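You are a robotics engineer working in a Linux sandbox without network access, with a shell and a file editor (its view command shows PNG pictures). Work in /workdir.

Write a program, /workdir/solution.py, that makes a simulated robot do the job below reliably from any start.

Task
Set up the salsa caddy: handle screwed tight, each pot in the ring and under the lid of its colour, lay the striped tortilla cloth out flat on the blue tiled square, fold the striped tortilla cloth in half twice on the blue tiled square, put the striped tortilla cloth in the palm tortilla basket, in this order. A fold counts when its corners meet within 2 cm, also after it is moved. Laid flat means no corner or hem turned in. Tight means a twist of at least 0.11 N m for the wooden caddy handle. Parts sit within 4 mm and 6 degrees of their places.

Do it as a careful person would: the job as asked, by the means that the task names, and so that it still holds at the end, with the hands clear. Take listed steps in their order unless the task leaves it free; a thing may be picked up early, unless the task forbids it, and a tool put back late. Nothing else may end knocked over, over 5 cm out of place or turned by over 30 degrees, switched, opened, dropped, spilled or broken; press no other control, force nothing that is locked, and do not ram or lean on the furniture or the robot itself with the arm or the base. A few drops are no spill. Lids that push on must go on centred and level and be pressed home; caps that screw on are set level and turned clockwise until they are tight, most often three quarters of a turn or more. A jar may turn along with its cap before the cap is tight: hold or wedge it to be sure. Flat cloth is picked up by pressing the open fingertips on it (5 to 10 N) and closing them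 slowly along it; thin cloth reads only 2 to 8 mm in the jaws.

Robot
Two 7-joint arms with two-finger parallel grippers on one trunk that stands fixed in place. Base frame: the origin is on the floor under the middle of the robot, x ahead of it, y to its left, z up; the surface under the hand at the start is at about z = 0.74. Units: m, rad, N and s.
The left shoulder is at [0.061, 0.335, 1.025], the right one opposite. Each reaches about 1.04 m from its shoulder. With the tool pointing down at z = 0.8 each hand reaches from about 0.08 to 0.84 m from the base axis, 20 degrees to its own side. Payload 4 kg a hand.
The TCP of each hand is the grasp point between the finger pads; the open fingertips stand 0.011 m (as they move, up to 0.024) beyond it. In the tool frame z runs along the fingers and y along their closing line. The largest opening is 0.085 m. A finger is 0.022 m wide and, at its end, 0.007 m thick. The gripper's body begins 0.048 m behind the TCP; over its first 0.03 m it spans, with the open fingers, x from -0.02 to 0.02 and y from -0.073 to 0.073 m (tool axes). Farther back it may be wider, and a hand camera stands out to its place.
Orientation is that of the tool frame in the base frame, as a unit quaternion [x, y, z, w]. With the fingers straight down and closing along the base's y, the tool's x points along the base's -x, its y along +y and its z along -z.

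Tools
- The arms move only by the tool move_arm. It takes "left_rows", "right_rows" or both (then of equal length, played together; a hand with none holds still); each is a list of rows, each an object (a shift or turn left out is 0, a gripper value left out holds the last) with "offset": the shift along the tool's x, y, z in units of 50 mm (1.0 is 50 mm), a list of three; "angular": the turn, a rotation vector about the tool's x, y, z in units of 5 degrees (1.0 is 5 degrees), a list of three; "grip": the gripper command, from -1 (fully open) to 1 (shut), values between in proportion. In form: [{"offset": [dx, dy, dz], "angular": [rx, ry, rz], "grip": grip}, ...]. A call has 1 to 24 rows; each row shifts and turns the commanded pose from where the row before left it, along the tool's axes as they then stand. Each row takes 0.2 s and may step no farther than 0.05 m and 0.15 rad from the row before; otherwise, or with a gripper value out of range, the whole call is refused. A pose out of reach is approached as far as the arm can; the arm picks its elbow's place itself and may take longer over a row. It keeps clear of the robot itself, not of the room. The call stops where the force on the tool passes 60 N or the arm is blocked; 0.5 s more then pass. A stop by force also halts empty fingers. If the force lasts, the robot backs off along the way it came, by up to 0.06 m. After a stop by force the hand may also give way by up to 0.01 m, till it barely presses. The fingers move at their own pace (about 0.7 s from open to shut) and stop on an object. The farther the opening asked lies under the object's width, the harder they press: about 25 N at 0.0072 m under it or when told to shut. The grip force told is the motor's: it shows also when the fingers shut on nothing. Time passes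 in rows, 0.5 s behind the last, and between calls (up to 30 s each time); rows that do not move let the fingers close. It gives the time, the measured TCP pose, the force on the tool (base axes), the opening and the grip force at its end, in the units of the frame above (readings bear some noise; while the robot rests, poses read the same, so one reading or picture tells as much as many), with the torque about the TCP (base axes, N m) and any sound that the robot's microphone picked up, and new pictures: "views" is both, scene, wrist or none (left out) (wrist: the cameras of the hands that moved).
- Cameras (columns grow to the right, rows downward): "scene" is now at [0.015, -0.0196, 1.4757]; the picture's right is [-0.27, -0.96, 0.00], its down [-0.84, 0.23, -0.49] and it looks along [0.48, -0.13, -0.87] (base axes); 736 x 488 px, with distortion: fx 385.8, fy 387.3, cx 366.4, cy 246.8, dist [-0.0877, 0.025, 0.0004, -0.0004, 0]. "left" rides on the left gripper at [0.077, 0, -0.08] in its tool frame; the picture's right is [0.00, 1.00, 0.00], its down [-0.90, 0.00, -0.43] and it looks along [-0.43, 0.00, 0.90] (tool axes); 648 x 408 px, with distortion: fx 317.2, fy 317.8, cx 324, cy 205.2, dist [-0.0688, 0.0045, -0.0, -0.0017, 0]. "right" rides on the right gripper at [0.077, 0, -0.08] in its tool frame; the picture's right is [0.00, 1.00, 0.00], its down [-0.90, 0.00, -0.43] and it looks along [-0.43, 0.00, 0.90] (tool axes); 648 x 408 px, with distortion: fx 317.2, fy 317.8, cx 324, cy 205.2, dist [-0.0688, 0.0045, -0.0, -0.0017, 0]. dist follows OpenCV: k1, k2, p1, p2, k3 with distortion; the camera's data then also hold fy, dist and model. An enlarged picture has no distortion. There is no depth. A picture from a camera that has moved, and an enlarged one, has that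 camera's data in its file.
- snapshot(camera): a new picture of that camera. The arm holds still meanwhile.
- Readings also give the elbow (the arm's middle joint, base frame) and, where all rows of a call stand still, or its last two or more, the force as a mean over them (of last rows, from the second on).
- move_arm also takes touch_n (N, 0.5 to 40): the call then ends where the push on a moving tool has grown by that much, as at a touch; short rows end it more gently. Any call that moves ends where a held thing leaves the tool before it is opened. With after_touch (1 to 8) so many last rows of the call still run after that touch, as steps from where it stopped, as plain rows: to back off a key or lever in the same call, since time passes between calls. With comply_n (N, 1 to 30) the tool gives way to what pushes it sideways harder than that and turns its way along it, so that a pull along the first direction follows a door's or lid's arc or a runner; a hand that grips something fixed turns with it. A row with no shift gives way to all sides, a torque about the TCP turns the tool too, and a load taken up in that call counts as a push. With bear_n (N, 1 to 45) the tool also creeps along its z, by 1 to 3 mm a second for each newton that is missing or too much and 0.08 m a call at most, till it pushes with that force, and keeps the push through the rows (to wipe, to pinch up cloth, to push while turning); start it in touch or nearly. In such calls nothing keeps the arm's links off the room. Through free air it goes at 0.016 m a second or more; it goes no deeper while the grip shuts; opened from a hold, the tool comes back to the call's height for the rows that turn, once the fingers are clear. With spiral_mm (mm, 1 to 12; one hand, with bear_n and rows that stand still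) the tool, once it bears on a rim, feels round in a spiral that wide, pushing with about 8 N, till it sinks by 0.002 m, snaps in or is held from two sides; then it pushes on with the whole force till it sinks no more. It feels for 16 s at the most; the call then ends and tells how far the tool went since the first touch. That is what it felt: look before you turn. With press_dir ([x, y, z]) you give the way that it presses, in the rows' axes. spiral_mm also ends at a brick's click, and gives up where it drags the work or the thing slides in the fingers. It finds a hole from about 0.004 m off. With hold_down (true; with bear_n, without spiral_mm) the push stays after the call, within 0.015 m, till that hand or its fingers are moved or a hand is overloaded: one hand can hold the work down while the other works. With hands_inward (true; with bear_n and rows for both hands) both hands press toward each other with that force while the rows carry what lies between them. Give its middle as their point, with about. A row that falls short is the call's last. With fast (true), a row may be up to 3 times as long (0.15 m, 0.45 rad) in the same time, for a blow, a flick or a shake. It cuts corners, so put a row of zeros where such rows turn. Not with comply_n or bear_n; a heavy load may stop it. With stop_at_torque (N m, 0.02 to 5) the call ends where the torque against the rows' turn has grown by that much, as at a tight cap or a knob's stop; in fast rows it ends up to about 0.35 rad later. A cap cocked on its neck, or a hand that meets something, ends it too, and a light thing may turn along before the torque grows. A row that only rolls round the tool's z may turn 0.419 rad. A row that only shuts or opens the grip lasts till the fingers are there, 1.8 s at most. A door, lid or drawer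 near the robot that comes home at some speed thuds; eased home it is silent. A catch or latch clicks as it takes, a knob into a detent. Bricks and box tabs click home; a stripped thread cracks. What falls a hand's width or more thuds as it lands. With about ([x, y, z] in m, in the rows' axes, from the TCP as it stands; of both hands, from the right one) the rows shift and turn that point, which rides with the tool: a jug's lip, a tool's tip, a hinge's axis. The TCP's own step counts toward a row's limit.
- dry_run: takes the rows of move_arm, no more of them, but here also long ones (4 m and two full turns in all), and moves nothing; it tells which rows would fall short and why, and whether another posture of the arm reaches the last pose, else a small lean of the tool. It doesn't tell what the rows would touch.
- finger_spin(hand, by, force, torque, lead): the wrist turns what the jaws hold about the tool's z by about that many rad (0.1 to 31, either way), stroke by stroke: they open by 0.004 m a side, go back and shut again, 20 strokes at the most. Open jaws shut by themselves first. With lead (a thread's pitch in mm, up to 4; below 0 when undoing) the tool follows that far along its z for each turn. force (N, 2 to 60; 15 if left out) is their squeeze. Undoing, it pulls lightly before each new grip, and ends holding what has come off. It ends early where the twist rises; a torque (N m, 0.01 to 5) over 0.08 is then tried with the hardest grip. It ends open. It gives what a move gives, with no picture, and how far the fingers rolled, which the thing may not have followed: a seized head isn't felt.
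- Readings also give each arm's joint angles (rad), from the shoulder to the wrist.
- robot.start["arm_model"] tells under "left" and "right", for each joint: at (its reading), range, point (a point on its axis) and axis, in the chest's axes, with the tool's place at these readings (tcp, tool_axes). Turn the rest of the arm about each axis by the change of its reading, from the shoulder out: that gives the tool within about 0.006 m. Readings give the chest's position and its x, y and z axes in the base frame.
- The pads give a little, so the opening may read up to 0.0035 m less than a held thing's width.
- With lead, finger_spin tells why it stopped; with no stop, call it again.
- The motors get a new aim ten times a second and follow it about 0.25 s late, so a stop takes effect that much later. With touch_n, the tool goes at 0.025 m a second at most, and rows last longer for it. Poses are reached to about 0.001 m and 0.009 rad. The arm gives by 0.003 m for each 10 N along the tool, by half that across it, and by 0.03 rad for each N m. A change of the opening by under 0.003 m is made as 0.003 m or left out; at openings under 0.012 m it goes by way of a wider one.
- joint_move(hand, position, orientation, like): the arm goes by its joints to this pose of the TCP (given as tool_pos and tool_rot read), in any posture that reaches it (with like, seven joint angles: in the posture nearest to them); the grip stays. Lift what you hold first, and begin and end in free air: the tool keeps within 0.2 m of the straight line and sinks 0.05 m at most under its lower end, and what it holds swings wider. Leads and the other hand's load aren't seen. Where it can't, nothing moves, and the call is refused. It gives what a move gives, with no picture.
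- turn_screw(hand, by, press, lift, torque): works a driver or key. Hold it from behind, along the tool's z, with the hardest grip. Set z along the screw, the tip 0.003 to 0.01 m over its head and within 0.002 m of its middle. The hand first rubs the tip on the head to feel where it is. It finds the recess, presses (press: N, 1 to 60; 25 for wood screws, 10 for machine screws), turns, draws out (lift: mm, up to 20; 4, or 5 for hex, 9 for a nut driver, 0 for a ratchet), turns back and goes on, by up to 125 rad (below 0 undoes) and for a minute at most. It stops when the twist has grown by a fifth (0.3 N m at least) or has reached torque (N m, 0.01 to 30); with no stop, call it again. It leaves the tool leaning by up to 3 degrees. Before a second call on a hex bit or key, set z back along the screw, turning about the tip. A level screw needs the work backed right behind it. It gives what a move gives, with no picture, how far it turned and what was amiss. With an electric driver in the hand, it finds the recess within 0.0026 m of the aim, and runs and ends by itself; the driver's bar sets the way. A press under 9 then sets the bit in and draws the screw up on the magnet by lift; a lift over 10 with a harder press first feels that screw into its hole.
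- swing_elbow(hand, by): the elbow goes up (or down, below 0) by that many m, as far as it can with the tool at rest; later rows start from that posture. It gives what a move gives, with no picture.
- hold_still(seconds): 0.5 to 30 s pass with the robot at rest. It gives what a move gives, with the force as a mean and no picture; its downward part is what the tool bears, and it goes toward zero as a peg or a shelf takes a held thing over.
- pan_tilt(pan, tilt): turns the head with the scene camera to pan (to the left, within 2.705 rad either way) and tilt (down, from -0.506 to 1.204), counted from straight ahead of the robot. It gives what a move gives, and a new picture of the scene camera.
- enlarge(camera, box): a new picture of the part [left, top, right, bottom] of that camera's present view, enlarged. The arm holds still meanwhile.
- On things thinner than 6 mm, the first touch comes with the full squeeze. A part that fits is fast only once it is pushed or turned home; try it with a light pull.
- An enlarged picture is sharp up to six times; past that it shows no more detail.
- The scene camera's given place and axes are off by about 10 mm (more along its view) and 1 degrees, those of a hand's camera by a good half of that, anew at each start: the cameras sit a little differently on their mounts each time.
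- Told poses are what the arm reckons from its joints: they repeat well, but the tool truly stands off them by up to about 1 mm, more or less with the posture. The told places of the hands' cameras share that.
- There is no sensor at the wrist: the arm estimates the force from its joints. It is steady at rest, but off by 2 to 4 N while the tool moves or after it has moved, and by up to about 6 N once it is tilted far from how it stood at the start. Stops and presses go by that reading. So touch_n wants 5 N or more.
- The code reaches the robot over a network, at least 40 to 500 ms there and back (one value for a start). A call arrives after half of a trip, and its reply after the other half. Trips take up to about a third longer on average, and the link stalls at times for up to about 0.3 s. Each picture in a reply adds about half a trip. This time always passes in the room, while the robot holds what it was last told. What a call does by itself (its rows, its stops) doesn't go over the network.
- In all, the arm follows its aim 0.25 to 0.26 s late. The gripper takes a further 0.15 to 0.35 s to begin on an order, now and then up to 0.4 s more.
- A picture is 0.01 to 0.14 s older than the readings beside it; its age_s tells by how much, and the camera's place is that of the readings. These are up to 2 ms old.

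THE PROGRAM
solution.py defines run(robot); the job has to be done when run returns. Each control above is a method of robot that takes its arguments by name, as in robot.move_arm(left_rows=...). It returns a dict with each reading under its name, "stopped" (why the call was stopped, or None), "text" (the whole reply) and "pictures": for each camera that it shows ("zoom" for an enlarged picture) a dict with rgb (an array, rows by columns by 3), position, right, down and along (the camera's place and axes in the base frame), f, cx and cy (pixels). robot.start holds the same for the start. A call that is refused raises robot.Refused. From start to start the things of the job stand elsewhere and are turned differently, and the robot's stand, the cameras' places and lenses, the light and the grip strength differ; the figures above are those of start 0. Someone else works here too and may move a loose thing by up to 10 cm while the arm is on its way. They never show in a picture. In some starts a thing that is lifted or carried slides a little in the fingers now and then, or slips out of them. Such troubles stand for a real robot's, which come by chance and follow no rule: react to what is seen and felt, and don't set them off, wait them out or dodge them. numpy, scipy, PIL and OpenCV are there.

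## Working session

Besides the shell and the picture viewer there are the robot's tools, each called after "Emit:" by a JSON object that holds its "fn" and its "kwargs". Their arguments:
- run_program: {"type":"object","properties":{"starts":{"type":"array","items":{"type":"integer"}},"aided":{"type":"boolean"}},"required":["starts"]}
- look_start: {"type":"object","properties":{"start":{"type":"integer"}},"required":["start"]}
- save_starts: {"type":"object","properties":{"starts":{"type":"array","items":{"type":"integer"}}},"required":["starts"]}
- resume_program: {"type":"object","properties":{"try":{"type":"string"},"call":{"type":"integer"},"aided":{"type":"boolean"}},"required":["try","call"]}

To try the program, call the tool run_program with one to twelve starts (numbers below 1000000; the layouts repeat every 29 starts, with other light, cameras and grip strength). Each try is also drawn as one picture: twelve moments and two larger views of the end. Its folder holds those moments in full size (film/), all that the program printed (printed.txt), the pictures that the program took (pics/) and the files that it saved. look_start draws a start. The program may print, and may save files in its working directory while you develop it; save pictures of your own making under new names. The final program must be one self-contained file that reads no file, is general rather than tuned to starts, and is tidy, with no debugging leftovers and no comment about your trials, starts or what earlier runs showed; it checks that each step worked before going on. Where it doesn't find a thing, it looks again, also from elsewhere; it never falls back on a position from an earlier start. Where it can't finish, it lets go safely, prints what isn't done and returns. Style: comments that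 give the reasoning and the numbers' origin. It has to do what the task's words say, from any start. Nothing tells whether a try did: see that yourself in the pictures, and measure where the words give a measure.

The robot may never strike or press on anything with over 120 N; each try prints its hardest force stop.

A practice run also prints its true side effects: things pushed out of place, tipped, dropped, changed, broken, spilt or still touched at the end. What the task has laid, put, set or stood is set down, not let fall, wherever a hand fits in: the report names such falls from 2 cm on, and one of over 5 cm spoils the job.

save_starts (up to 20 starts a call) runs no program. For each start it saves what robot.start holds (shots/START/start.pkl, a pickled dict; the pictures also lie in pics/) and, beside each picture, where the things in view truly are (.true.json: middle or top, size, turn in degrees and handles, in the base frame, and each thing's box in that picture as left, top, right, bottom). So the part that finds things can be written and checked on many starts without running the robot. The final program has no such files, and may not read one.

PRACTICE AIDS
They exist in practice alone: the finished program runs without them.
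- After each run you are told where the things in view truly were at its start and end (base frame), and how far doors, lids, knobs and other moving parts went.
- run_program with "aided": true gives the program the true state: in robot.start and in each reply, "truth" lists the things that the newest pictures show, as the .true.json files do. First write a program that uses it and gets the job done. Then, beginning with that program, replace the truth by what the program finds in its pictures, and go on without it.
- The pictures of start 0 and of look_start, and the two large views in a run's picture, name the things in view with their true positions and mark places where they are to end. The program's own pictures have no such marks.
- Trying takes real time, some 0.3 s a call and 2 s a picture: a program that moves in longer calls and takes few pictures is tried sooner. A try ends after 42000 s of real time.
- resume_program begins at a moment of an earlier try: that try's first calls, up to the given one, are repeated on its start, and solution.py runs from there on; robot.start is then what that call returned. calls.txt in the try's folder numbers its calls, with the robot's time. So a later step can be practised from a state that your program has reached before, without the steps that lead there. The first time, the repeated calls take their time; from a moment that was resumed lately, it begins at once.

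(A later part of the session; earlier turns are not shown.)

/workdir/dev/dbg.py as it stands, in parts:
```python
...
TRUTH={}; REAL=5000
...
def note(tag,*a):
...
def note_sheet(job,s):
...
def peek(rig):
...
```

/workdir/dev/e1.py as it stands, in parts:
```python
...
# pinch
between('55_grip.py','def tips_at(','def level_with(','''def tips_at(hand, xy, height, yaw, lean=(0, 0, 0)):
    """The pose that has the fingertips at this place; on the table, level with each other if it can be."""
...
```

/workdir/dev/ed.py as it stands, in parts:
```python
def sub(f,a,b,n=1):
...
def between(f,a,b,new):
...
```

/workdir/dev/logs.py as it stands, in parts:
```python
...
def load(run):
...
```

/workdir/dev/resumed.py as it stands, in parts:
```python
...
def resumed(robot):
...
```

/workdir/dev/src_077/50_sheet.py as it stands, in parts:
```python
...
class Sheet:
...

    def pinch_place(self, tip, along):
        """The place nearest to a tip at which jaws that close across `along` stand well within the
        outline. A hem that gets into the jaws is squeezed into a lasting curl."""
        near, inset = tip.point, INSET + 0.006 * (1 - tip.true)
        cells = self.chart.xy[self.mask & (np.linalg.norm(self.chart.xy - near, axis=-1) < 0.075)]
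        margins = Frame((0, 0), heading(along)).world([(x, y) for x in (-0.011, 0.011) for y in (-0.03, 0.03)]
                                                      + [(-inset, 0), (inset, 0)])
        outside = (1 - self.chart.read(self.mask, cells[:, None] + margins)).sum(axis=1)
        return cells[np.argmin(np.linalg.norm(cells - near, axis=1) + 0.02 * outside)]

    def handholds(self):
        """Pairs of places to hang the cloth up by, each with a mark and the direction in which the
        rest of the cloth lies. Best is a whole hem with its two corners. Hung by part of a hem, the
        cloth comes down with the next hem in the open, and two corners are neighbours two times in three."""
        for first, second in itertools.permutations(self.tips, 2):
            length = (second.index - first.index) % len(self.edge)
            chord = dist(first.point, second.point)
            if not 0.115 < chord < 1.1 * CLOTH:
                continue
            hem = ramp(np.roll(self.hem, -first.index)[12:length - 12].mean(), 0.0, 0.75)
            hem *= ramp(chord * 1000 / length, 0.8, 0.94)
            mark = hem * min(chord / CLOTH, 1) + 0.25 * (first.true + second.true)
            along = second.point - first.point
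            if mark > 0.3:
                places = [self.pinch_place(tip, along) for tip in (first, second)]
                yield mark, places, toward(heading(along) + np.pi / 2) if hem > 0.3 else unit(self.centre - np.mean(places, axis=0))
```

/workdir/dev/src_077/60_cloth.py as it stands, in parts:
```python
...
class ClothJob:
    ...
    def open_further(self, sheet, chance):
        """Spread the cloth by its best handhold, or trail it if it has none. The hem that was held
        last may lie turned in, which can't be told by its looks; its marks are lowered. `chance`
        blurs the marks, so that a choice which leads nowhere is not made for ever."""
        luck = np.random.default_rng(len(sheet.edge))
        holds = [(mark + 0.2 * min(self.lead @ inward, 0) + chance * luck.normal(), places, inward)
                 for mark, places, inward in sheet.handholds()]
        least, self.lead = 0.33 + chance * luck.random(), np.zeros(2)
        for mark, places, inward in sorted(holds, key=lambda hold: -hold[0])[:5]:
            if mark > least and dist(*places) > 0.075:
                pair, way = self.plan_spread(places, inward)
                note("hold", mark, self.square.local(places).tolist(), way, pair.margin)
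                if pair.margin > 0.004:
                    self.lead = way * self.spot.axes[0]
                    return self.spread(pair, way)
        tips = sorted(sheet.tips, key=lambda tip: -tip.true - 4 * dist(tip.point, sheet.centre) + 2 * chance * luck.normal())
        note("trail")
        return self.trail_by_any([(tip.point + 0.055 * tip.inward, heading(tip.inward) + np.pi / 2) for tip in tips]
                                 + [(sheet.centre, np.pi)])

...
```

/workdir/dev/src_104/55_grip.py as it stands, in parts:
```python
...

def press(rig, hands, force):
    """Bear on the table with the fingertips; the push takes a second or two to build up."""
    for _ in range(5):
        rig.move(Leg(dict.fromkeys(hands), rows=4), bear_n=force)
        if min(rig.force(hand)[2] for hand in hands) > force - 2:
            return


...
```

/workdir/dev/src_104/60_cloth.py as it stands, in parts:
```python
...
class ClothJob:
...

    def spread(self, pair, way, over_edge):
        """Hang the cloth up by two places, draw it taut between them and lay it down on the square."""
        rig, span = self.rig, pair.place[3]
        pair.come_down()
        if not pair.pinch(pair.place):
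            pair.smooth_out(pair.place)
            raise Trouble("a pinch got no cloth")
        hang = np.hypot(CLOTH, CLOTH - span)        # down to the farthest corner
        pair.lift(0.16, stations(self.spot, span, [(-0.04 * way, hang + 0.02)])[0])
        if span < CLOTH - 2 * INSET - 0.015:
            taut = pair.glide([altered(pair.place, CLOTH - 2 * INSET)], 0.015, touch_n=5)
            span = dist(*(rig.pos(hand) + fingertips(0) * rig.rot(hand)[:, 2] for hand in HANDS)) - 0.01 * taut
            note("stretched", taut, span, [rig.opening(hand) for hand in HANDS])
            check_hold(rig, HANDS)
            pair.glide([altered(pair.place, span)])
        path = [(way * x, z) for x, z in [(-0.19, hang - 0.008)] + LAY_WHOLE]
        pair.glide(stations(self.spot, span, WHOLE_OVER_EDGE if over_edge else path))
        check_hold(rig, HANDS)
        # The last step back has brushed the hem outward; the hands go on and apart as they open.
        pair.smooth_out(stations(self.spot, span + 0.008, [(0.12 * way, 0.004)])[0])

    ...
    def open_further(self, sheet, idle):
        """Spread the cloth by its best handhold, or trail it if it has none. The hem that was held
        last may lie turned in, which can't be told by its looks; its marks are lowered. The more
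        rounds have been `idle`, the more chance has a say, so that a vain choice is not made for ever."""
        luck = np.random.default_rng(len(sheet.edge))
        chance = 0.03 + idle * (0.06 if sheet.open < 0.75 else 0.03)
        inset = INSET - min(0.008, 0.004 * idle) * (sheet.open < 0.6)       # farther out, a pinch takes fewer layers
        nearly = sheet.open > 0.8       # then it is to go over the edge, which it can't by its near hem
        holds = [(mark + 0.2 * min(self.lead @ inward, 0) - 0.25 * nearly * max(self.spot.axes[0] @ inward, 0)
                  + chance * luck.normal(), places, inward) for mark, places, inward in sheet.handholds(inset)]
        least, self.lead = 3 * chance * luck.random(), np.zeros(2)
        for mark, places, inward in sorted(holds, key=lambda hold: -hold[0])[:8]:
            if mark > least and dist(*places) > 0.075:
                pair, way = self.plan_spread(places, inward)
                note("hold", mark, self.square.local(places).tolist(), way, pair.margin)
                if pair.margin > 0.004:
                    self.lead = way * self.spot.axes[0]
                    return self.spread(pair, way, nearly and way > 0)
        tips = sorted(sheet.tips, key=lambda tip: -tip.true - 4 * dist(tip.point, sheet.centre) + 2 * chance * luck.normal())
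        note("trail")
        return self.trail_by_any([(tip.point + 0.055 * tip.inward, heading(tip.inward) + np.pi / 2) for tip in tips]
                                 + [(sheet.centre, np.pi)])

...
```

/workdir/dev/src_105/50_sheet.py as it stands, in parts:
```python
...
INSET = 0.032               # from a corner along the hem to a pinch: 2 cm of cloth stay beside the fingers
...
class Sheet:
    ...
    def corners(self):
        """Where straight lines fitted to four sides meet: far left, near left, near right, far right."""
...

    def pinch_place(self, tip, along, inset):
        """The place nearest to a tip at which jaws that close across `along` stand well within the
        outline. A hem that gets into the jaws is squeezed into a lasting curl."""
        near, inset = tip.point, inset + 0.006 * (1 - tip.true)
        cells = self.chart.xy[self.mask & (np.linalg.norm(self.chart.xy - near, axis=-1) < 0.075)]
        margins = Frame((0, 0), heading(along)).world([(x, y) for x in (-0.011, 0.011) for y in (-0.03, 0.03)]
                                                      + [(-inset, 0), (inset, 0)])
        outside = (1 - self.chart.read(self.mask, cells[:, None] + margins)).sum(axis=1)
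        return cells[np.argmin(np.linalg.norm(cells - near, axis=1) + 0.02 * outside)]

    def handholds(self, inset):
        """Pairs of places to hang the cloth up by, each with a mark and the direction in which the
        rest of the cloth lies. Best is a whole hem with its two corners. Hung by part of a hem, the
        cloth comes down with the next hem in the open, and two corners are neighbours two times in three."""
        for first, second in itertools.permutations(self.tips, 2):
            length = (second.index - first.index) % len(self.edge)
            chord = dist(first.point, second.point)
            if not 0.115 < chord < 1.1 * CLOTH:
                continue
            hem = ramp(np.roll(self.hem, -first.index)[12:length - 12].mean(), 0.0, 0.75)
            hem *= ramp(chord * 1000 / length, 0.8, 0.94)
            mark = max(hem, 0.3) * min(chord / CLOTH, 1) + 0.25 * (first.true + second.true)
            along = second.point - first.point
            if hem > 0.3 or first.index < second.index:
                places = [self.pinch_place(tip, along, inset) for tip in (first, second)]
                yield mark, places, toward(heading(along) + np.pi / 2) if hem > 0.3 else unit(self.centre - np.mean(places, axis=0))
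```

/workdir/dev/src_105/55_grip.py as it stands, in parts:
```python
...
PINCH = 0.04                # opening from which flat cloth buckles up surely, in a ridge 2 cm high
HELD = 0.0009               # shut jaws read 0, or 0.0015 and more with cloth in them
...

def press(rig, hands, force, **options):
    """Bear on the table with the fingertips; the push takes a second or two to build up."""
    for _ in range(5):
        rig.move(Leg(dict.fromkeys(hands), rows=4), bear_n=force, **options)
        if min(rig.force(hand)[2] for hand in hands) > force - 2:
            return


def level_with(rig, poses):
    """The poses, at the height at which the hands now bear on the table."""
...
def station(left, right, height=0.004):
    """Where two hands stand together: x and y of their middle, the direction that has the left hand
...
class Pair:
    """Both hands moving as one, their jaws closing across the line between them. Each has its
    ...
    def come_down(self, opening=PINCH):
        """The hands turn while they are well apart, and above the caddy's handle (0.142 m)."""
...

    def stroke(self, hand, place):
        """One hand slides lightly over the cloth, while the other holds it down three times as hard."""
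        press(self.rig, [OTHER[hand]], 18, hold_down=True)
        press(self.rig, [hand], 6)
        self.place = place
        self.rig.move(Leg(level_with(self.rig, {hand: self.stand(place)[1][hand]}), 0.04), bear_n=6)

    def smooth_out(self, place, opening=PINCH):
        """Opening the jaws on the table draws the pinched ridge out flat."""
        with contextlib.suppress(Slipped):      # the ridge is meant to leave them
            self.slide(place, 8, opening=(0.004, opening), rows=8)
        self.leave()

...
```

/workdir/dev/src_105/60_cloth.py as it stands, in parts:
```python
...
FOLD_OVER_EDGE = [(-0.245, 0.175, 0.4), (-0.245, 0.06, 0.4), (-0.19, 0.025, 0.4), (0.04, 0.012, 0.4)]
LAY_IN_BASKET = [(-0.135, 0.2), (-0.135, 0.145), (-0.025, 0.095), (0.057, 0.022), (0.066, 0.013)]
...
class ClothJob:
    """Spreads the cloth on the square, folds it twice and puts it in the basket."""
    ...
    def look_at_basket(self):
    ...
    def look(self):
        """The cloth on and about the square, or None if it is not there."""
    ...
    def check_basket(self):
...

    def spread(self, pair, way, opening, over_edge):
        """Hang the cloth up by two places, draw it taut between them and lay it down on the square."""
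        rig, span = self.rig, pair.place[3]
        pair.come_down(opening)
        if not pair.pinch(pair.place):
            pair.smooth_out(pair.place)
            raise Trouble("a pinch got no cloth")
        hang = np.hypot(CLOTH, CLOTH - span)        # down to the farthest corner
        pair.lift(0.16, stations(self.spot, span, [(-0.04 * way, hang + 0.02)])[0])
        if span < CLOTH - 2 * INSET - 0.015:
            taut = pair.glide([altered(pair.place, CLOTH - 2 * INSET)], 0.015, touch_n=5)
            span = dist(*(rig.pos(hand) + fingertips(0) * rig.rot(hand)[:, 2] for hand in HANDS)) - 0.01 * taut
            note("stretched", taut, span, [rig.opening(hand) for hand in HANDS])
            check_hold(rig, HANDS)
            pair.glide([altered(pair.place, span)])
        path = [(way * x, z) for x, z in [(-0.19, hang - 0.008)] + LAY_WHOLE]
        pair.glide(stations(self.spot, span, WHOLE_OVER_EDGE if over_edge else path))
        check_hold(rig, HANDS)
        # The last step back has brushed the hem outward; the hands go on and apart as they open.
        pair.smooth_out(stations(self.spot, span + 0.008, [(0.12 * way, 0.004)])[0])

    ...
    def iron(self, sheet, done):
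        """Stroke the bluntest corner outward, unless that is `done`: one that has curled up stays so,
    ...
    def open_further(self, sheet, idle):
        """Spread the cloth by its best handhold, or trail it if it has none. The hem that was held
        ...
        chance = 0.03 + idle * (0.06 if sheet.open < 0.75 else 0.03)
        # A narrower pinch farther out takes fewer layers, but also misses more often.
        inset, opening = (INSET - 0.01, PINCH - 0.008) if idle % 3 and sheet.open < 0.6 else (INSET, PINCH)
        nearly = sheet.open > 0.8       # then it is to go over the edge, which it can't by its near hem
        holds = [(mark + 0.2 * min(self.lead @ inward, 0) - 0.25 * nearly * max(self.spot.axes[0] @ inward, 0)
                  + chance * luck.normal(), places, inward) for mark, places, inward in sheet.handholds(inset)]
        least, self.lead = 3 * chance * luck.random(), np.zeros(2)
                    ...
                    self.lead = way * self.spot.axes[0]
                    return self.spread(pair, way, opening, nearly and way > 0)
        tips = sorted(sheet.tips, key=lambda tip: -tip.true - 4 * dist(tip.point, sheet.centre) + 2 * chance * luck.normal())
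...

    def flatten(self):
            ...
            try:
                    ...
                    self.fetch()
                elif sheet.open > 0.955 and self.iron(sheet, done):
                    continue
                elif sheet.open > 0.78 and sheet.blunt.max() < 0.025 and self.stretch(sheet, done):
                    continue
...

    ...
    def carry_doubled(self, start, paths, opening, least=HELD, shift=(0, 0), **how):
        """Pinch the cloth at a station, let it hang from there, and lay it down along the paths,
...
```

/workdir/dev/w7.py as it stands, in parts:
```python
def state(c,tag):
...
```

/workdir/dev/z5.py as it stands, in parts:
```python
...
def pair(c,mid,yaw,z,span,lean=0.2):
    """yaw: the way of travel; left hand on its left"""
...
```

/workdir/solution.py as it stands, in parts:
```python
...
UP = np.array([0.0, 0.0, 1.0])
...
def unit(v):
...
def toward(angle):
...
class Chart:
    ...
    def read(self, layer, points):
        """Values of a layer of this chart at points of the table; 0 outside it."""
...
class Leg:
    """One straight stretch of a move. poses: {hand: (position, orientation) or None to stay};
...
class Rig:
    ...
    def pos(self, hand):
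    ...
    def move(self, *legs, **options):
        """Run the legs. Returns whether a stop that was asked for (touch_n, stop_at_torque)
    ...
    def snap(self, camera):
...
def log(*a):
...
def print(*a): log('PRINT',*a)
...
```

```bash
cd /workdir/dev; for r in 066_start100 079_start181 093_start186; do echo == $r; grep -A22 "^def pinch" ../runs/$r/solution.py | sed -n '1,/return min/p' | cut -c1-170; grep -A16 "def put_away" ../runs/$r/solution.py | sed -n '1,/^$/p'| cut -c1-170; grep -A22 "def carry_doubled" ../runs/$r/solution.py | sed -n '1,/^$/p'| cut -c1-170;  grep -A16 "def fold_second" ../runs/$r/solution.py | sed -n '1,/^$/p'| cut -c1-170; grep "^LAY_IN\|^PINCH\|^LAY_F\|^FOLD_O" ../runs/$r/solution.py; done
```

```text
== 066_start100
def pinch(rig, goals, force=7):
    """Press on the cloth and close slowly along it, while the hands slide to their goals.
    Returns whether every hand has got some of it."""
    hands = list(goals)
    press(rig, hands, force)
    goals = level_with(rig, goals)
    for _ in range(3):
        width = max(rig.opening(hand) for hand in hands)
        try:
            rig.move(Leg(goals, opening=(width, 0), rows=width / 0.0041 + 0.1), Leg(dict.fromkeys(hands), rows=2),
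                     bear_n=force)
            break
        except Slipped:     # a heap that gives way between the fingers is reported so too
            pass
    note("pinch", [rig.opening(hand) for hand in hands], [rig.state[hand + "_finger_force"] for hand in hands])
    return min(rig.opening(hand) for hand in hands) > HELD
    def put_away(self, sheet):
        """Take the packet by its last fold. The inner fingers stay in place while the outer ones
        push the fold up against them, so that the layers don't slide on each other."""
        self.look_at_basket()
        left, _, _, right = sheet.corners
        across = unit(left - right)
        start = station(left - 0.022 * across, right + 0.018 * across)
        start[:2] -= 0.003 * toward(start[2])
        self.carry_doubled(start, self.basket.frame, LAY_IN_BASKET, -0.017 * toward(start[2]))

    def carry_doubled(self, start, frame, path, shift=(0, 0)):
        """Pinch the cloth at a station, let it hang from there, and lay it down about the frame's middle."""
        route = stations(frame, start[3], path)
        pair = Pair(self.rig, self.blocks, [start, route[0], altered(route[-1], height=0.05)])
        pair.come_down()
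        caught = pair.pinch(start + [*shift, 0, 0, 0, 0], 8)
        peek(self.rig)
        if caught:
            pair.lift(route[0][4], route[0])
            peek(self.rig)
            pair.glide(route[1:], 0.1)
            check_hold(self.rig, HANDS)
            pair.let_go(0.022)
        else:
            pair.slide(pair.place, opening=(0.004, PINCH), rows=6)
            pair.leave()

    def fold_second(self, sheet):
        """The left side is the open one, where both layers must be well in the pinch."""
        left, right = sheet.corners[[0, 1]].mean(axis=0), sheet.corners[[2, 3]].mean(axis=0)
        across = unit(right - left)
        self.carry_doubled(station(left + 0.026 * across, right - 0.016 * across), self.spot, LAY_HALF)

PINCH = 0.04                # opening from which flat cloth buckles up surely, in a ridge 2 cm high
LAY_IN_BASKET = [(-0.115, 0.2), (-0.115, 0.145), (-0.025, 0.095), (0.057, 0.022), (0.066, 0.013)]
== 079_start181
def pinch(rig, goals, force=7):
    """Press on the cloth and close slowly along it, while the hands slide to their goals.
    Returns whether every hand has got some of it."""
    hands = list(goals)
    press(rig, hands, force)
    goals = level_with(rig, goals)
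    for _ in range(3):
        width = max(rig.opening(hand) for hand in hands)
        try:
            rig.move(Leg(goals, opening=(width, 0), rows=width / 0.0041 + 0.1), Leg(dict.fromkeys(hands), rows=2),
                     bear_n=force)
            break
        except Slipped:     # a heap that gives way between the fingers is reported so too
            pass
    note("pinch", [rig.opening(hand) for hand in hands], [rig.state[hand + "_finger_force"] for hand in hands])
    return min(rig.opening(hand) for hand in hands) > HELD
    def put_away(self, sheet):
        """Take the packet by its last fold. The inner fingers stay in place while the outer ones
        push the fold up against them, so that the layers don't slide on each other."""
        self.look_at_basket()
        left, _, _, right = sheet.corners
        across = unit(left - right)
        start = station(left - 0.022 * across, right + 0.018 * across)
        start[:2] -= 0.003 * toward(start[2])
        self.carry_doubled(start, self.basket.frame, LAY_IN_BASKET, shift=-0.017 * toward(start[2]))

    def carry_doubled(self, start, frame, path, force=8, shift=(0, 0)):
        """Pinch the cloth at a station, let it hang from there, and lay it down about the frame's middle."""
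        route = stations(frame, start[3], path)
        pair = Pair(self.rig, self.blocks, [start, route[0], altered(route[-1], height=0.05)])
        pair.come_down()
        caught = pair.pinch(start + [*shift, 0, 0, 0, 0], force)
        peek(self.rig)
        if caught:
            pair.lift(route[0][4], route[0])
            peek(self.rig)
            pair.glide(route[1:], 0.1)
            check_hold(self.rig, HANDS)
            pair.let_go(0.022)
        else:
            pair.slide(pair.place, opening=(0.004, PINCH), rows=6)
            pair.leave()

    def fold_second(self, sheet):
        """The left side is the open one. The lower layer gets into the pinch there only if that is
        far in, and pressed hard. The upper half comes down 9 mm long, so the pinch is 4.5 mm nearer."""
        left, right = sheet.corners[[0, 1]].mean(axis=0), sheet.corners[[2, 3]].mean(axis=0)
        line = Frame(right, heading(left - right))
        start = station(*line.world([(dist(left, right) - 0.04, 0.0045), (0.016, 0.0045)]))
        self.carry_doubled(start, self.spot, LAY_QUARTER, 16)

PINCH = 0.04                # opening from which flat cloth buckles up surely, in a ridge 2 cm high
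LAY_IN_BASKET = [(-0.115, 0.2), (-0.115, 0.145), (-0.025, 0.095), (0.057, 0.022), (0.066, 0.013)]
== 093_start186
def pinch(rig, goals, force=7):
    """Press on the cloth and close slowly along it, while the hands slide to their goals.
    Returns whether every hand has got some of it."""
    hands = list(goals)
    press(rig, hands, force)
    goals = level_with(rig, goals)
    for _ in range(3):
        width = max(rig.opening(hand) for hand in hands)
        try:
            rig.move(Leg(goals, opening=(width, 0), rows=width / 0.0041 + 0.1),
                     Leg(dict.fromkeys(hands), rows=5), bear_n=force)       # the squeeze lags by up to a second
            break
        except Slipped:     # a heap that gives way between the fingers is reported so too
            pass
    note("pinch", [rig.opening(hand) for hand in hands], [rig.state[hand + "_finger_force"] for hand in hands])
    return min(rig.opening(hand) for hand in hands) > HELD
    def put_away(self, sheet, wider, least):
        """Take the packet by its last fold. The inner fingers stay in place while the outer ones
        push the fold up against them, so that the layers don't slide on each other. They take
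        0.032 m of it, since the inner layer's fold may lie 0.015 m short of the outer one's."""
        self.look_at_basket()
        left, _, _, right = sheet.corners
        across, opening = unit(left - right), 0.048 + wider
        start = station(left - 0.028 * across, right + 0.018 * across)
        start[:2] -= (opening / 2 - 0.016) * toward(start[2])
        return self.carry_doubled(start, [(self.basket.frame, LAY_IN_BASKET)], 8, opening, least,
                                  (0.002 - opening / 2) * toward(start[2]))

    def carry_doubled(self, start, paths, force, opening, least, shift=(0, 0)):
        """Pinch the cloth at a station, let it hang from there, and lay it down along the paths,
        each of which comes with its frame. If the left jaws read under `least`, the ridge is
        smoothed out again instead. Returns whether the cloth was carried."""
        route = [place for frame, path in paths for place in stations(frame, start[3] - 0.001, path)]
        pair = Pair(self.rig, self.blocks, [start, route[0], altered(route[-1], height=0.05)])
        pair.come_down(opening)
        if not pair.pinch(start + [*shift, 0, 0, 0, 0], force) or self.rig.opening("left") < least:
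            pair.smooth_out(start, opening + 0.01)
            return False
        peek(self.rig)
        pair.lift(route[0][4], route[0])
        peek(self.rig)
        pair.glide(route[1:], 0.1)
        check_hold(self.rig, HANDS)
        pair.let_go(0.022)
        return True

    def fold_second(self, sheet, wider, least):
        """The left side is the open one. The lower layer gets into the pinch there only if that is
        far in, and pressed hard."""
        left, right = sheet.corners[[0, 1]].mean(axis=0), sheet.corners[[2, 3]].mean(axis=0)
        start = station(left + 0.036 * unit(right - left), right + 0.016 * unit(left - right))
        return self.carry_doubled(start, [(self.spot, FOLD_OVER_EDGE)], 16, PINCH + wider, least)

PINCH = 0.04                # opening from which flat cloth buckles up surely, in a ridge 2 cm high
FOLD_OVER_EDGE = [(-0.245, 0.175, 0.4), (-0.245, 0.06, 0.4), (-0.19, 0.025, 0.4), (0.04, 0.012, 0.4)]
LAY_IN_BASKET = [(-0.115, 0.2), (-0.115, 0.145), (-0.025, 0.095), (0.057, 0.022), (0.066, 0.013)]
```

```bash
cd /workdir/dev; timeout 100 python3 f2.py '066*' '07*' '08*' '09*' | sed 's/hang  //; s/  */ /g' | cut -c1-150
```

```text
066:100 miss [-4 5] [2 4] o 40 [2.7 3.6] [45.4 11.5] [2.7, 3.6] (-1,2,2) (-2,0,4) (11,3,1) gap 13 [153 149 152 147 ] [4 4 7 3 ]
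066:110 miss [-1 -5] [-4 -4] o 41 [2. 2.3] [26.7 28.5] [2.0, 2.3] (-21,-11,3) (-52,-100,19) (-16,-106,3) gap 114 [149 187 178 140 ] [ 6 10 38 2 ]
066:90 miss [-1 -5] [-3 -3] o 40 [3.2 3.2] [16.3 14.4] [2.9, 3.2] (-11,-4,6) (-13,-2,5) (-9,-4,4) gap 13 [151 150 155 148 ] [6 4 5 5 ]
066:91 miss [-5 3] [-5 5] o 40 [2.9 2.9] [7.3 24.0] [2.4, 2.9] (-2,-3,2) (-2,0,5) (22,5,1) gap 25 [160 147 156 148 ] [5 3 5 3 ]
066:91 miss [-5 8] [-3 2] o 40 [2.9 3.2] [7.2 23.9] [2.9, 2.9] (0,-5,2) (-9,-5,1) (17,3,2) gap 27 [155 156 153 143 ] [ 3 10 5 4 ]
066:93 miss [-7 13] [-5 3] o 40 [2.4 2.8] [30.8 31.2] [2.4, 2.8] (1,0,4) (16,13,1) (17,9,1) gap 20 [158 154 148 146 ] [ 4 16 4 3 ]
066:97 miss [3 4] [7 3] o 40 [2.8 3.6] [43.9 14.7] [2.8, 3.2] (-5,3,1) (1,2,14) (13,6,1) gap 18 [154 146 152 145 ] [3 4 4 4 ]
066:99 miss [3 2] [3 4] o 40 [3.4 2.7] [20.8 20.5] [3.4, 2.3] (-5,6,2) (-2,5,5) (5,-2,1) gap 12 [153 146 153 144 ] [2 3 5 4 ]
073:130 miss [-10 -6] [-5 -5] o 62 [3.1 2.4] [31.0 45.2] [2.7, 2.4] hang [45 50 49 45] (-12,-9,2) (-12,-6,1) (-2,-12,2) gap 15 [147 156 152 143 ] [6 8
073:132 miss [2 2] [5 5] o 62 [3.2 2.7] [23.0 22.8] [3.2, 2.7] hang [24 46 46 52] (11,25,1) (13,22,9) (39,35,3) gap 52 [162 156 152 142 ] [ 5 16 4 9 ]
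073:140 miss [ 8 -10] [ 6 -3] o 61 [2.9 3.2] [33.9 10.1] [2.9, 3.2] hang [49 39 40 43] (-34,-12,1) (-28,-13,1) (-19,-5,1) gap 36 [154 154 154 147 ] [ 
078:132 miss [2 2] [5 5] o 41 [3.2 3.2] [9.0 22.9] [2.7, 2.3] hang [39 39 39 35] (0,6,1) (2,0,11) (6,4,1) gap 11 [151 149 153 147 ] [4 2 3 5 ]
079:174 miss [ 7 -28] [9 3] o 41 [8.1 2.8] [30.0 30.1] [2.8, 2.8] hang [29 27 55 31] (-4,-4,3) (19,9,10) (-3,-27,1) gap 43 [153 162 155 142 ] [ 4 11 1
079:175 miss [7 8] [ 9 17] o 41 [4.4 2.3] [26.0 26.0] [3.2, 2.0] hang [32 33 52 40] (-4,8,2) (13,22,3) (18,20,1) gap 26 [158 154 147 144 ] [ 4 15 17 4
079:178 miss [-6 23] [-8 -8] o 41 [2.9 4.] [18.6 6.2] [2.9, 4.0] hang [40 57 35 32] (4,72,3) (-16,56,12) (-17,61,1) gap 72 [163 152 153 142 ] [ 8 12 1
079:179 miss [-12 9] [-2 1] o 42 [3.2 3.2] [13.2 27.9] [2.0, 2.9] hang [36 29 47 52] (-6,-7,1) (4,4,1) (19,7,1) gap 28 [170 145 152 151 ] [ 2 11 9 0 ]
079:180 miss [ 8 -25] [13 5] o 42 [9.2 4.4] [23.1 4.5] [2.7, 2.1] hang [26 27 49 21] (-1,-24,4) (22,-9,7) (-3,-16,1) gap 27 [159 148 151 153 ] [5 6 5 
079:181 miss [-8 14] [-3 2] o 40 [2.4 3.2] [23.9 12.3] [2.4, 2.7] hang [40 38 43 41] (-3,0,4) (-2,-1,5) (22,-13,0) gap 28 [153 146 154 143 ] [2 4 6 2 
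079:183 miss [4 5] [5 5] o 41 [1.6 3.2] [39.8 6.7] [1.6, 3.2] hang [ 1 -17 33 34] (-71,1,5) (-17,102,1) (-13,103,1) gap 117 [120 243 258 141 ] [ 3 2 1
079:184 miss [ 1 -2] [ -8 -12] o 41 [3.2 4.4] [11.3 18.8] [2.3, 2.3] hang [39 64 58 31] (10,16,5) (8,14,4) (-18,-10,7) gap 38 [162 164 149 142 ] [ 1 2
085:130 miss [-10 -6] [-5 -5] o 41 [2.4 2.4] [15.3 28.4] [2.4, 2.4] hang [40 41 32 30] (-4,-6,7) (-10,-7,1) (-10,-14,1) gap 17 [157 151 149 144 ] [ 3 
087:130 miss [6 2] [9 0] o 40 [4.1 4.1] [8.9 8.8] [2.0, 1.7] hang [42 27 37 46] (-28,35,1) (-14,30,1) (-35,5,9) gap 44 [149 179 157 138 ] [ 4 4 20 9 ]
091:130 miss [6 2] [8 1] o 57 [4.4 3.1] [6.8 15.0] [2.4, 2.7] hang [40 32 55 57] (-1,6,1) (21,8,1) (13,12,9) gap 23 [154 152 153 142 ] [ 6 11 8 4 ]
092:130 miss [-4 1] [-3 1] o 46 [2.4 2.7] [44.7 21.4] [2.4, 2.7] hang [30 34 39 35] (1,1,3) (0,0,10) (7,-1,1) gap 11 [152 151 153 141 ] [2 4 7 4 ]
093:186 miss [-2 3] [-2 -2] o 40 [2.6 2.9] [36.6 9.4] [1.9, 2.9] hang [41 38 46 37] (-8,-6,2) (-6,-2,8) (-1,-7,1) gap 10 [153 152 148 140 ] [3 9 4 3 ]
093:187 miss [-15 4] [-7 -1] o 46 [3.2 2.4] [8.5 39.8] [2.4, 2.4] hang [25 26 38 46] (-3,-16,3) (2,0,5) (16,8,1) gap 30 [160 158 149 142 ] [ 2 11 6 2 
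093:189 miss [-6 -1] [1 0] o 41 [3. 3.] [9.7 13.9] [2.2, 3.0] hang [29 31 41 40] (2,5,6) (6,13,10) (2,-5,1) gap 20 [150 162 158 144 ] [ 5 8 11 3 ]
093:191 miss [-4 0] [-1 2] o 46 [2.4 2.4] [17.7 35.8] [2.1, 2.4] hang [28 29 40 36] (-3,-13,3) (8,6,1) (12,-1,1) gap 22 [161 156 147 137 ] [ 5 11 4 1 
093:193 miss [-4 2] [2 2] o 46 [3.1 4.1] [11.1 6.3] [2.9, 3.6] hang [34 32 37 34] (-2,-5,4) (-3,-2,4) (0,-2,1) gap 5 [150 147 151 145 ] [1 3 6 2 ]
093:194 miss [11 -3] [4 0] o 46 [8.4 3.6] [28.9 6.1] [2.9, 3.6] hang [48 40 32 31] (-12,-6,13) (-15,-10,9) (-16,-6,1) gap 19 [156 152 149 142 ] [2 8 3
093:195 miss [-1 3] [ 6 -20] o 46 [2.7 5.6] [42.6 6.5] [2.4, 2.0] hang [31 31 40 47] (-6,-6,1) (2,-26,13) (18,12,1) gap 42 [156 163 146 138 ] [ 2 16 1
093:196 miss [-11 1] [-5 -1] o 41 [2.3 2.3] [27.1 13.8] [2.1, 2.1] hang [26 24 42 45] (-7,-21,2) (1,-14,11) (16,0,1) gap 31 [165 168 150 136 ] [ 3 9 1
093:197 miss [ 3 -4] [0 0] o 41 [2.3 2.3] [28.7 36.5] [2.3, 2.3] hang [34 33 44 39] (-5,-3,8) (-2,0,8) (3,-3,1) gap 10 [154 145 148 144 ] [4 4 4 5 ]
095:130 miss [-12 5] [-7 -2] o 40 [2.] [18.4] [2.0, 2.7] hang [-2 6 45 42] (10,-5,17) (39,62,6) (41,66,1) gap 79 [197 170 147 139 ] [ 3 50 5 1 ]
096:130 miss [-6 0] [-6 0] o 40 [3.1] [14.5] [2.7, 2.7] hang [37 41 50 59] (-1,-11,7) (2,-10,11) (16,1,1) gap 21 [156 148 149 143 ] [3 5 4 7 ]
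097:130 miss [-11 6] [-8 -2] o 40 [2. 3.1] [12.5 16.9] [2.0, 3.1] hang [-5 5 45 45] (5,3,10) (44,107,7) (48,85,1) gap 115 [116 240 248 142 ] [ 6 1 95 
098:130 miss [-11 6] [-8 -2] o 40 [3.1 2.4] [44.9 44.7] [2.4, 2.4] hang [37 43 48 60] (1,-7,3) (2,0,10) (22,10,1) gap 27 [153 154 150 143 ] [ 2 11 10 
099:130 miss [-11 6] [-8 -2] o 44 [3.1 2.4] [44.9 44.7] [3.7, 3.1] hang [35 40 43 56] (1,-9,5) (2,-7,11) (18,8,1) gap 24 [156 156 148 144 ] [ 3 11 8 2
```

```bash
cd /workdir/dev; timeout 100 python3 f2.py '0[3-5]*' '06[0-5]*' '06[7-9]*' '10[0-3]*' | sed 's/hang  //; s/  */ /g' | cut -c1-135; grep "^LAY_HALF" ../runs/066_start100/solution.py; grep "^LAY_QUARTER" ../runs/079_start181/solution.py; cat > po.py <<'E'
import sys,glob,re,pickle,numpy as np
from scipy.spatial.transform import Rotation as R
for g in sys.argv[2:]:
  for run in sorted(glob.glob('/workdir/runs/'+g)):
    T=open(run+'/out.txt').read().split('\n'); want=[];n=0;pn=0;o=0
    for l in T:
        m=re.match(r'  #(\d+)',l)
        if m: n=int(m.group(1))
        if l.startswith('NOTE pinch'): pn=n
        if l.startswith('NOTE look'):
            m=re.search(r'([\d.]+) (\[\[.*\]\])',l)
            if m:
                c=np.array(eval(m.group(2)))
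                if pn and .22<o<.3 and c[:,1].mean()>250 and pc[:,1].mean()<180: want.append((pn,pc.mean(0).round()))
                o=float(m.group(1)); pc=c
            pn=0
    if not want: continue
    f=open(run+'/log.pkl','rb'); D={}
    while 1:
        try: k,_,r=pickle.load(f); D[k]=r
        except EOFError: break
    for n,pc in want:
        print(run[14:],pc,*[(np.round(D[n][h+'_tool_pos'],3).tolist(),R.from_quat(D[n][h+'_tool_rot']).as_matrix()[:,[2,0]].T.round(2).tolist()) for h in('left','right')])
E
timeout 200 python3 po.py x '066*' '07[89]*' '10[45]*'
```

```text
100:130 miss [-7 -1] [-5 1] o 44 [2. 2.4] [45.0 44.8] [2.0, 2.4] hang [-1 9 43 44] (18,-10,20) (47,88,7) (55,97,1) gap 114 [103 196 229
102:130 miss [-7 -1] [-5 1] o 72 [3.1 3.1] [7.0 8.2] [3.1, 3.1] hang [33 39 48 50] (3,-5,7) (10,5,10) (15,5,1) gap 16 [161 149 147 144 
103:130 miss [-2 0] [-1 -1] o 45 [2.4 5.1] [45.1 8.6] [2.4, 2.0] hang [36 38 45 40] (-1,-8,3) (4,-3,9) (7,-2,1) gap 10 [152 148 147 144
LAY_HALF = [(-0.17, 0.175), (-0.16, 0.14), (-0.03, 0.1), (0.05, 0.017), (0.06, 0.008)]
LAY_QUARTER = [(-0.205, 0.175), (-0.2, 0.14), (-0.12, 0.105), (-0.035, 0.03, 0.3), (0.04, 0.012, 0.4)]
066_start100 [-71.  76.   2.] ([0.473, -0.006, 0.768], [[0.01, -0.2, -0.98], [-0.01, 0.98, -0.2]]) ([0.475, -0.122, 0.767], [[0.01, 0.2, -0.98], [0.01, -0.98, -0.2]])
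066_start90 [-67.  84.   4.] ([0.579, 0.043, 0.768], [[0.01, -0.2, -0.98], [0.0, 0.98, -0.2]]) ([0.578, -0.074, 0.767], [[0.01, 0.2, -0.98], [-0.01, -0.98, -0.2]])
066_start91 [-58.  86.   2.] ([0.63, 0.089, 0.769], [[-0.01, -0.25, -0.97], [0.05, 0.97, -0.25]]) ([0.625, -0.023, 0.767], [[0.02, 0.2, -0.98], [-0.05, -0.98, -0.2]])
066_start97 [-63.  82.   4.] ([0.481, -0.009, 0.768], [[0.0, -0.2, -0.98], [0.03, 0.98, -0.2]]) ([0.477, -0.122, 0.767], [[0.02, 0.21, -0.98], [-0.04, -0.98, -0.21]])
066_start99 [-68.  76.   2.] ([0.475, -0.007, 0.768], [[0.01, -0.26, -0.97], [-0.0, 0.97, -0.26]]) ([0.475, -0.122, 0.768], [[0.0, 0.2, -0.98], [0.01, -0.98, -0.2]])
078_start132 [-90.  84.   4.] ([0.505, 0.147, 0.768], [[0.0, -0.2, -0.98], [0.02, 0.98, -0.2]]) ([0.503, 0.033, 0.767], [[0.01, 0.2, -0.98], [-0.01, -0.98, -0.2]])
079_start181 [-84. 100.   3.] ([0.563, 0.115, 0.768], [[-0.0, -0.25, -0.97], [0.04, 0.97, -0.25]]) ([0.558, 0.003, 0.768], [[0.02, 0.2, -0.98], [-0.04, -0.98, -0.21]])
104_start199 [-97.  81.   3.] ([0.544, 0.043, 0.768], [[-0.02, -0.25, -0.97], [0.1, 0.96, -0.25]]) ([0.532, -0.067, 0.767], [[0.03, 0.2, -0.98], [-0.1, -0.97, -0.21]])
104_start200 [-98.  80.   3.] ([0.44, 0.042, 0.768], [[0.02, -0.21, -0.98], [-0.01, 0.98, -0.21]]) ([0.441, -0.077, 0.768], [[-0.0, 0.43, -0.9], [-0.02, 0.9, 0.43]])
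104_start202 [-92.  78.   5.] ([0.555, 0.094, 0.769], [[0.0, -0.25, -0.97], [-0.0, 0.97, -0.25]]) ([0.555, -0.018, 0.767], [[0.0, 0.21, -0.98], [0.01, -0.98, -0.21]])
104_start205 [-86.  98.   5.] ([0.605, 0.104, 0.769], [[0.01, -0.25, -0.97], [-0.0, 0.97, -0.25]]) ([0.606, -0.007, 0.767], [[0.01, 0.2, -0.98], [0.01, -0.98, -0.2]])
104_start217 [-85.  80.   7.] ([0.455, 0.093, 0.769], [[0.02, -0.24, -0.97], [-0.03, 0.97, -0.24]]) ([0.457, -0.018, 0.768], [[0.01, 0.2, -0.98], [0.02, -0.98, -0.2]])
104_start219 [-88.  81.   2.] ([0.509, 0.146, 0.77], [[0.01, -0.25, -0.97], [0.0, 0.97, -0.25]]) ([0.507, 0.031, 0.767], [[0.01, 0.2, -0.98], [-0.01, -0.98, -0.2]])
104_start219 [-82.  90.   2.] ([0.508, 0.144, 0.768], [[-0.0, -0.25, -0.97], [0.04, 0.97, -0.25]]) ([0.504, 0.035, 0.767], [[0.02, 0.2, -0.98], [-0.04, -0.98, -0.2]])
105_start209 [-84.  81.   2.] ([0.509, 0.043, 0.768], [[0.01, -0.25, -0.97], [0.02, 0.97, -0.25]]) ([0.506, -0.066, 0.768], [[0.01, 0.2, -0.98], [-0.01, -0.98, -0.2]])
105_start210 [-90.  96.   2.] ([0.557, 0.108, 0.771], [[0.0, -0.19, -0.98], [0.01, 0.98, -0.19]]) ([0.556, -0.006, 0.767], [[0.01, 0.2, -0.98], [-0.01, -0.98, -0.2]])
105_start214 [-90.  79.   4.] ([0.609, 0.094, 0.768], [[0.01, -0.25, -0.97], [0.01, 0.97, -0.25]]) ([0.607, -0.018, 0.768], [[0.01, 0.2, -0.98], [-0.0, -0.98, -0.2]])
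105_start230 [-90.  93.   2.] ([0.607, 0.21, 0.768], [[0.02, -0.25, -0.97], [-0.02, 0.97, -0.25]]) ([0.61, 0.097, 0.768], [[-0.0, 0.21, -0.98], [0.02, -0.98, -0.21]])
```

```bash
cd /workdir/dev; python3 - <<'E'
from ed import *
# drop iron/stroke and the narrow pinch
between('src/60_cloth.py','    def iron(','    def open_further','')
E
cat ed.py; grep -n "def iron\|def open_further" src/60_cloth.py
```

```text
def sub(f,a,b,n=1):
    p='/workdir/dev/'+(f if '/' in f or not f[0].isdigit() else 'src/'+f); s=open(p).read()
    assert s.count(a)>=1,('missing',f,a[:60])
    assert n!=1 or s.count(a)==1,('many',f,a[:60])
    open(p,'w').write(s.replace(a,b))
def between(f,a,b,new):
    p='/workdir/dev/'+(f if '/' in f or not f[0].isdigit() else 'src/'+f); s=open(p).read()
    i=s.index(a); j=s.index(b,i+1) if b else len(s)
    open(p,'w').write(s[:i]+new+s[j:])
232:    def open_further(self, sheet, idle):
```

```bash
cd /workdir/dev; python3 - <<'E'
from ed import *
sub('60_cloth.py','''                elif sheet.open > 0.955 and self.iron(sheet, done):
                    continue
''','')
sub('60_cloth.py','''        # A narrower pinch farther out takes fewer layers, but also misses more often.
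        inset, opening = (INSET - 0.01, PINCH - 0.008) if idle % 3 and sheet.open < 0.6 else (INSET, PINCH)
''','')
sub('60_cloth.py','sheet.handholds(inset)','sheet.handholds()')
sub('60_cloth.py','self.spread(pair, way, opening, nearly and way > 0)','self.spread(pair, way, nearly and way > 0)')
sub('60_cloth.py','def spread(self, pair, way, opening, over_edge)','def spread(self, pair, way, over_edge)')
sub('60_cloth.py','''        pair.come_down(opening)
        if not pair.pinch(pair.place):''','''        pair.come_down()
        if not pair.pinch(pair.place):''')
between('55_grip.py','    def stroke(','    def smooth_out','')
sub('55_grip.py','def press(rig, hands, force, **options):','def press(rig, hands, force):')
sub('55_grip.py','bear_n=force, **options)','bear_n=force)')
sub('50_sheet.py','def pinch_place(self, tip, along, inset):','def pinch_place(self, tip, along):')
sub('50_sheet.py','tip.point, inset + 0.006','tip.point, INSET + 0.006')
sub('50_sheet.py','def handholds(self, inset):','def handholds(self):')
sub('50_sheet.py','self.pinch_place(tip, along, inset)','self.pinch_place(tip, along)')
E
sed -n '/^CALS=/,/^    return rig,square/p' ../runs/103_start130/solution.py > r0.py
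cat > r1.py <<'E'
PEEK=True
def pinch(rig, goals, force=7, layered=False):
    hands=list(goals); force=P.get('force',force); rest=P.get('rest',0)/1e3
    press(rig,hands,force)
    start={h:rig.pos(h) for h in hands}; goals=level_with(rig,goals)
    width=max(rig.opening(h) for h in hands); share=(width-rest)/(width-0.003) if rest else 1
    mid={h:(start[h]+share*(goals[h][0]-start[h]),goals[h][1]) for h in hands}
    gather=Leg(mid,opening=(width,rest),rows=max(1,(width-rest)/P.get('step',0.0041)))
    if not rest: rig.move(gather,Leg(mid,rows=2),bear_n=force)
    else:
        rig.move(gather,bear_n=force)
        if P.get('mid'): rig.snap('left')
        g=level_with(rig,goals)
        rig.move(*(Leg({h:(rig.pos(h)+(g[h][0]-rig.pos(h))*(o is not None)+UP*r/1e3,g[h][1]) for h in hands},opening=None if o is None else o/1e3,rows=n) for r,o,n in P.get('rises',((2.5,None,1),(3.5,5,3),(5,0,4)))))
    note("pinch",[rig.opening(h) for h in hands],[rig.state[h+"_finger_force"] for h in hands])
    return min(rig.opening(h) for h in hands)>HELD
class Enough(Exception): pass
_lift=Pair.lift
def _dlift(self,*a):
    _lift(self,*a)
    if not P.get('full'): peek(self.rig); raise Enough()
Pair.lift=_dlift
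def pa(self,sheet):
    left,_,_,right=sheet.corners
    across,opening=unit(left-right),P.get('open',40)/1e3
    start=station(left-P.get('il',22)/1e3*across,right+P.get('ir',18)/1e3*across)
    start[:2]-=(P.get('bite',23)/1e3-opening/2)*toward(start[2])
    return self.carry_doubled(start,[(self.basket.frame,LAY_IN_BASKET)],opening,HELD,(0.003-opening/2)*toward(start[2]),force=8,layered=True)
def f2(self,sheet):
    left,right=sheet.corners[[0,1]].mean(axis=0),sheet.corners[[2,3]].mean(axis=0)
    start=station(left+P.get('il',30)/1e3*unit(right-left),right+P.get('ir',16)/1e3*unit(left-right))
    start[:2]+=P.get('dx',0)/1e3*toward(start[2])
    return self.carry_doubled(start,[(self.spot,FOLD_OVER_EDGE)],P.get('open',45)/1e3,HELD,force=16,layered=True)
def run(robot):
    rig,sq=resumed(robot); log('P',P)
    try:
        c=ClothJob(rig,sq,np.array(TRUTH['stone caddy base']['centre'][:2]))
        sheet=c.look(); c.look_at_basket(); note_sheet(c,sheet)
        globals()[P['do']](c,sheet)
        if P['do']=='f2': note_sheet(c,c.look())
        else: c.check_basket()
        log('NOTE DONE')
    except Enough: pass
    except Exception: log(_tb.format_exc())
E
cat > mk.sh <<'E'
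#!/bin/bash
cd /workdir/dev; echo "P=dict($1)" > rp.py; python3 build.py dbg.py r0.py ${R:-r1.py} rp.py
E
chmod +x mk.sh
cat > rs.py <<'E'
"""resume series: parameters, pinch, hang"""
import sys,glob,re,numpy as np
gap=lambda c:np.linalg.norm(c[:,None,:2]-c[:,:2],axis=2).max()
for g in sys.argv[1:]:
  for run in sorted(glob.glob('/workdir/runs/'+g)):
    out=[run[14:17]]; prev=None; pk=0
    for l in open(run+'/out.txt').read().split('\n'):
        if l.startswith('P '): out.append(re.sub(r"[{}' ]",'',l[2:]))
        if l.startswith('NOTE lifted'): out.append([round(x*1e3,1) for x in eval(re.search(r'\[.*?\]',l).group(0))])
        if l.startswith('NOTE pinch'): out.append(re.sub(r'0\.00(\d)(\d?)',r'\1.\2',l[11:]).replace(',',''))
        if re.match(r'\S*(Trouble|Error|Slipped|Short)',l): out.append(l[:90])
        f=lambda c:' '.join('(%d,%d,%d)'%tuple(p) for p in c[o])
        if l.startswith('PEEK'):
            c=np.array(eval(l[5:])); pk+=1
            out.append('\n    pinch '+f(c-prev) if pk==1 else 'hang '+f(c-np.r_[c[o[0],:2],0]))
        if l.startswith('NOTE look'):
            m=re.search(r'([\d.]+) (\[\[.*\]\])',l); c=np.array(eval(m.group(2)))
            if prev is None:
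                prev=c; o=np.argsort(c[:,2]+100*(c[:,0]<c[:,0].max()-100))
            else: out.append('end '+f(c-np.r_[c[o[0],:2],0])+' gap %d '%gap(c)+re.sub(r'[. ]+',' ',re.search(r'str.*?blunt \[.*?\]',l).group(0)))
    print(*out)
E
./mk.sh "do='pa',rest=14,bite=27,open=44,mid=1"
```

```text
(no output)
```

Emit:
{"fn": "resume_program", "kwargs": {"try": "103_start130", "call": 154, "aided": true}}

```text
start 130: the program ran to its end; ended at 378 s after 17 calls; force stops 0; side effects: tortilla cloth is still touched; picture: runs/106_start130/film.png
truly, at the start (base frame, m): stone caddy base middle [0.559, -0.22, 0.756], turned -84.0 degrees; red salsa pot middle [0.363, -0.186, 0.769], turned 141.0 degrees; red pot lid middle [0.283, -0.288, 0.763], turned -88.0 degrees; green salsa pot middle [0.275, -0.47, 0.769], turned 65.0 degrees; green pot lid middle [0.285, -0.366, 0.763], turned -88.0 degrees; white cream pot middle [0.365, -0.363, 0.769], turned -88.0 degrees; white pot lid middle [0.28, -0.21, 0.763], turned -88.0 degrees; wooden caddy handle middle [0.357, -0.442, 0.81], turned -88.0 degrees; striped tortilla cloth middle [0.605, 0.383, 0.756], its own corners [[0.729, 0.35, 0.766], [0.675, 0.429, 0.743], [0.564, 0.349, 0.747], [0.629, 0.351, 0.747]], 24% lying open; blue tiled square top [0.415, 0.03, 0.74], turned 90.0 degrees; tortilla basket top [0.34, 0.361, 0.745], turned -88.0 degrees; palm tortilla basket middle [0.34, 0.361, 0.76], turned -88.0 degrees; caddy leaflet middle [0.821, -0.075, 0.873], turned -90.0 degrees; purple prep board middle [0.324, -0.322, 0.744], turned -88.0 degrees
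truly, at the end (base frame, m): stone caddy base middle [0.559, -0.22, 0.756], turned -84.0 degrees; red salsa pot middle [0.363, -0.186, 0.769], turned 141.0 degrees; red pot lid middle [0.283, -0.288, 0.763], turned -88.0 degrees; green pot lid middle [0.285, -0.366, 0.763], turned -88.0 degrees; white cream pot middle [0.365, -0.363, 0.769], turned -88.0 degrees; white pot lid middle [0.28, -0.21, 0.763], turned -88.0 degrees; wooden caddy handle middle [0.357, -0.442, 0.81], turned -88.0 degrees; striped tortilla cloth middle [0.2, 0.359, 0.879], its own corners [[0.206, 0.436, 0.806], [0.187, 0.417, 0.809], [0.186, 0.412, 0.815], [0.206, 0.428, 0.805]], 7% lying open; blue tiled square top [0.415, 0.03, 0.74], turned 90.0 degrees; tortilla basket top [0.34, 0.361, 0.745], turned -88.0 degrees; palm tortilla basket middle [0.34, 0.361, 0.76], turned -88.0 degrees
```

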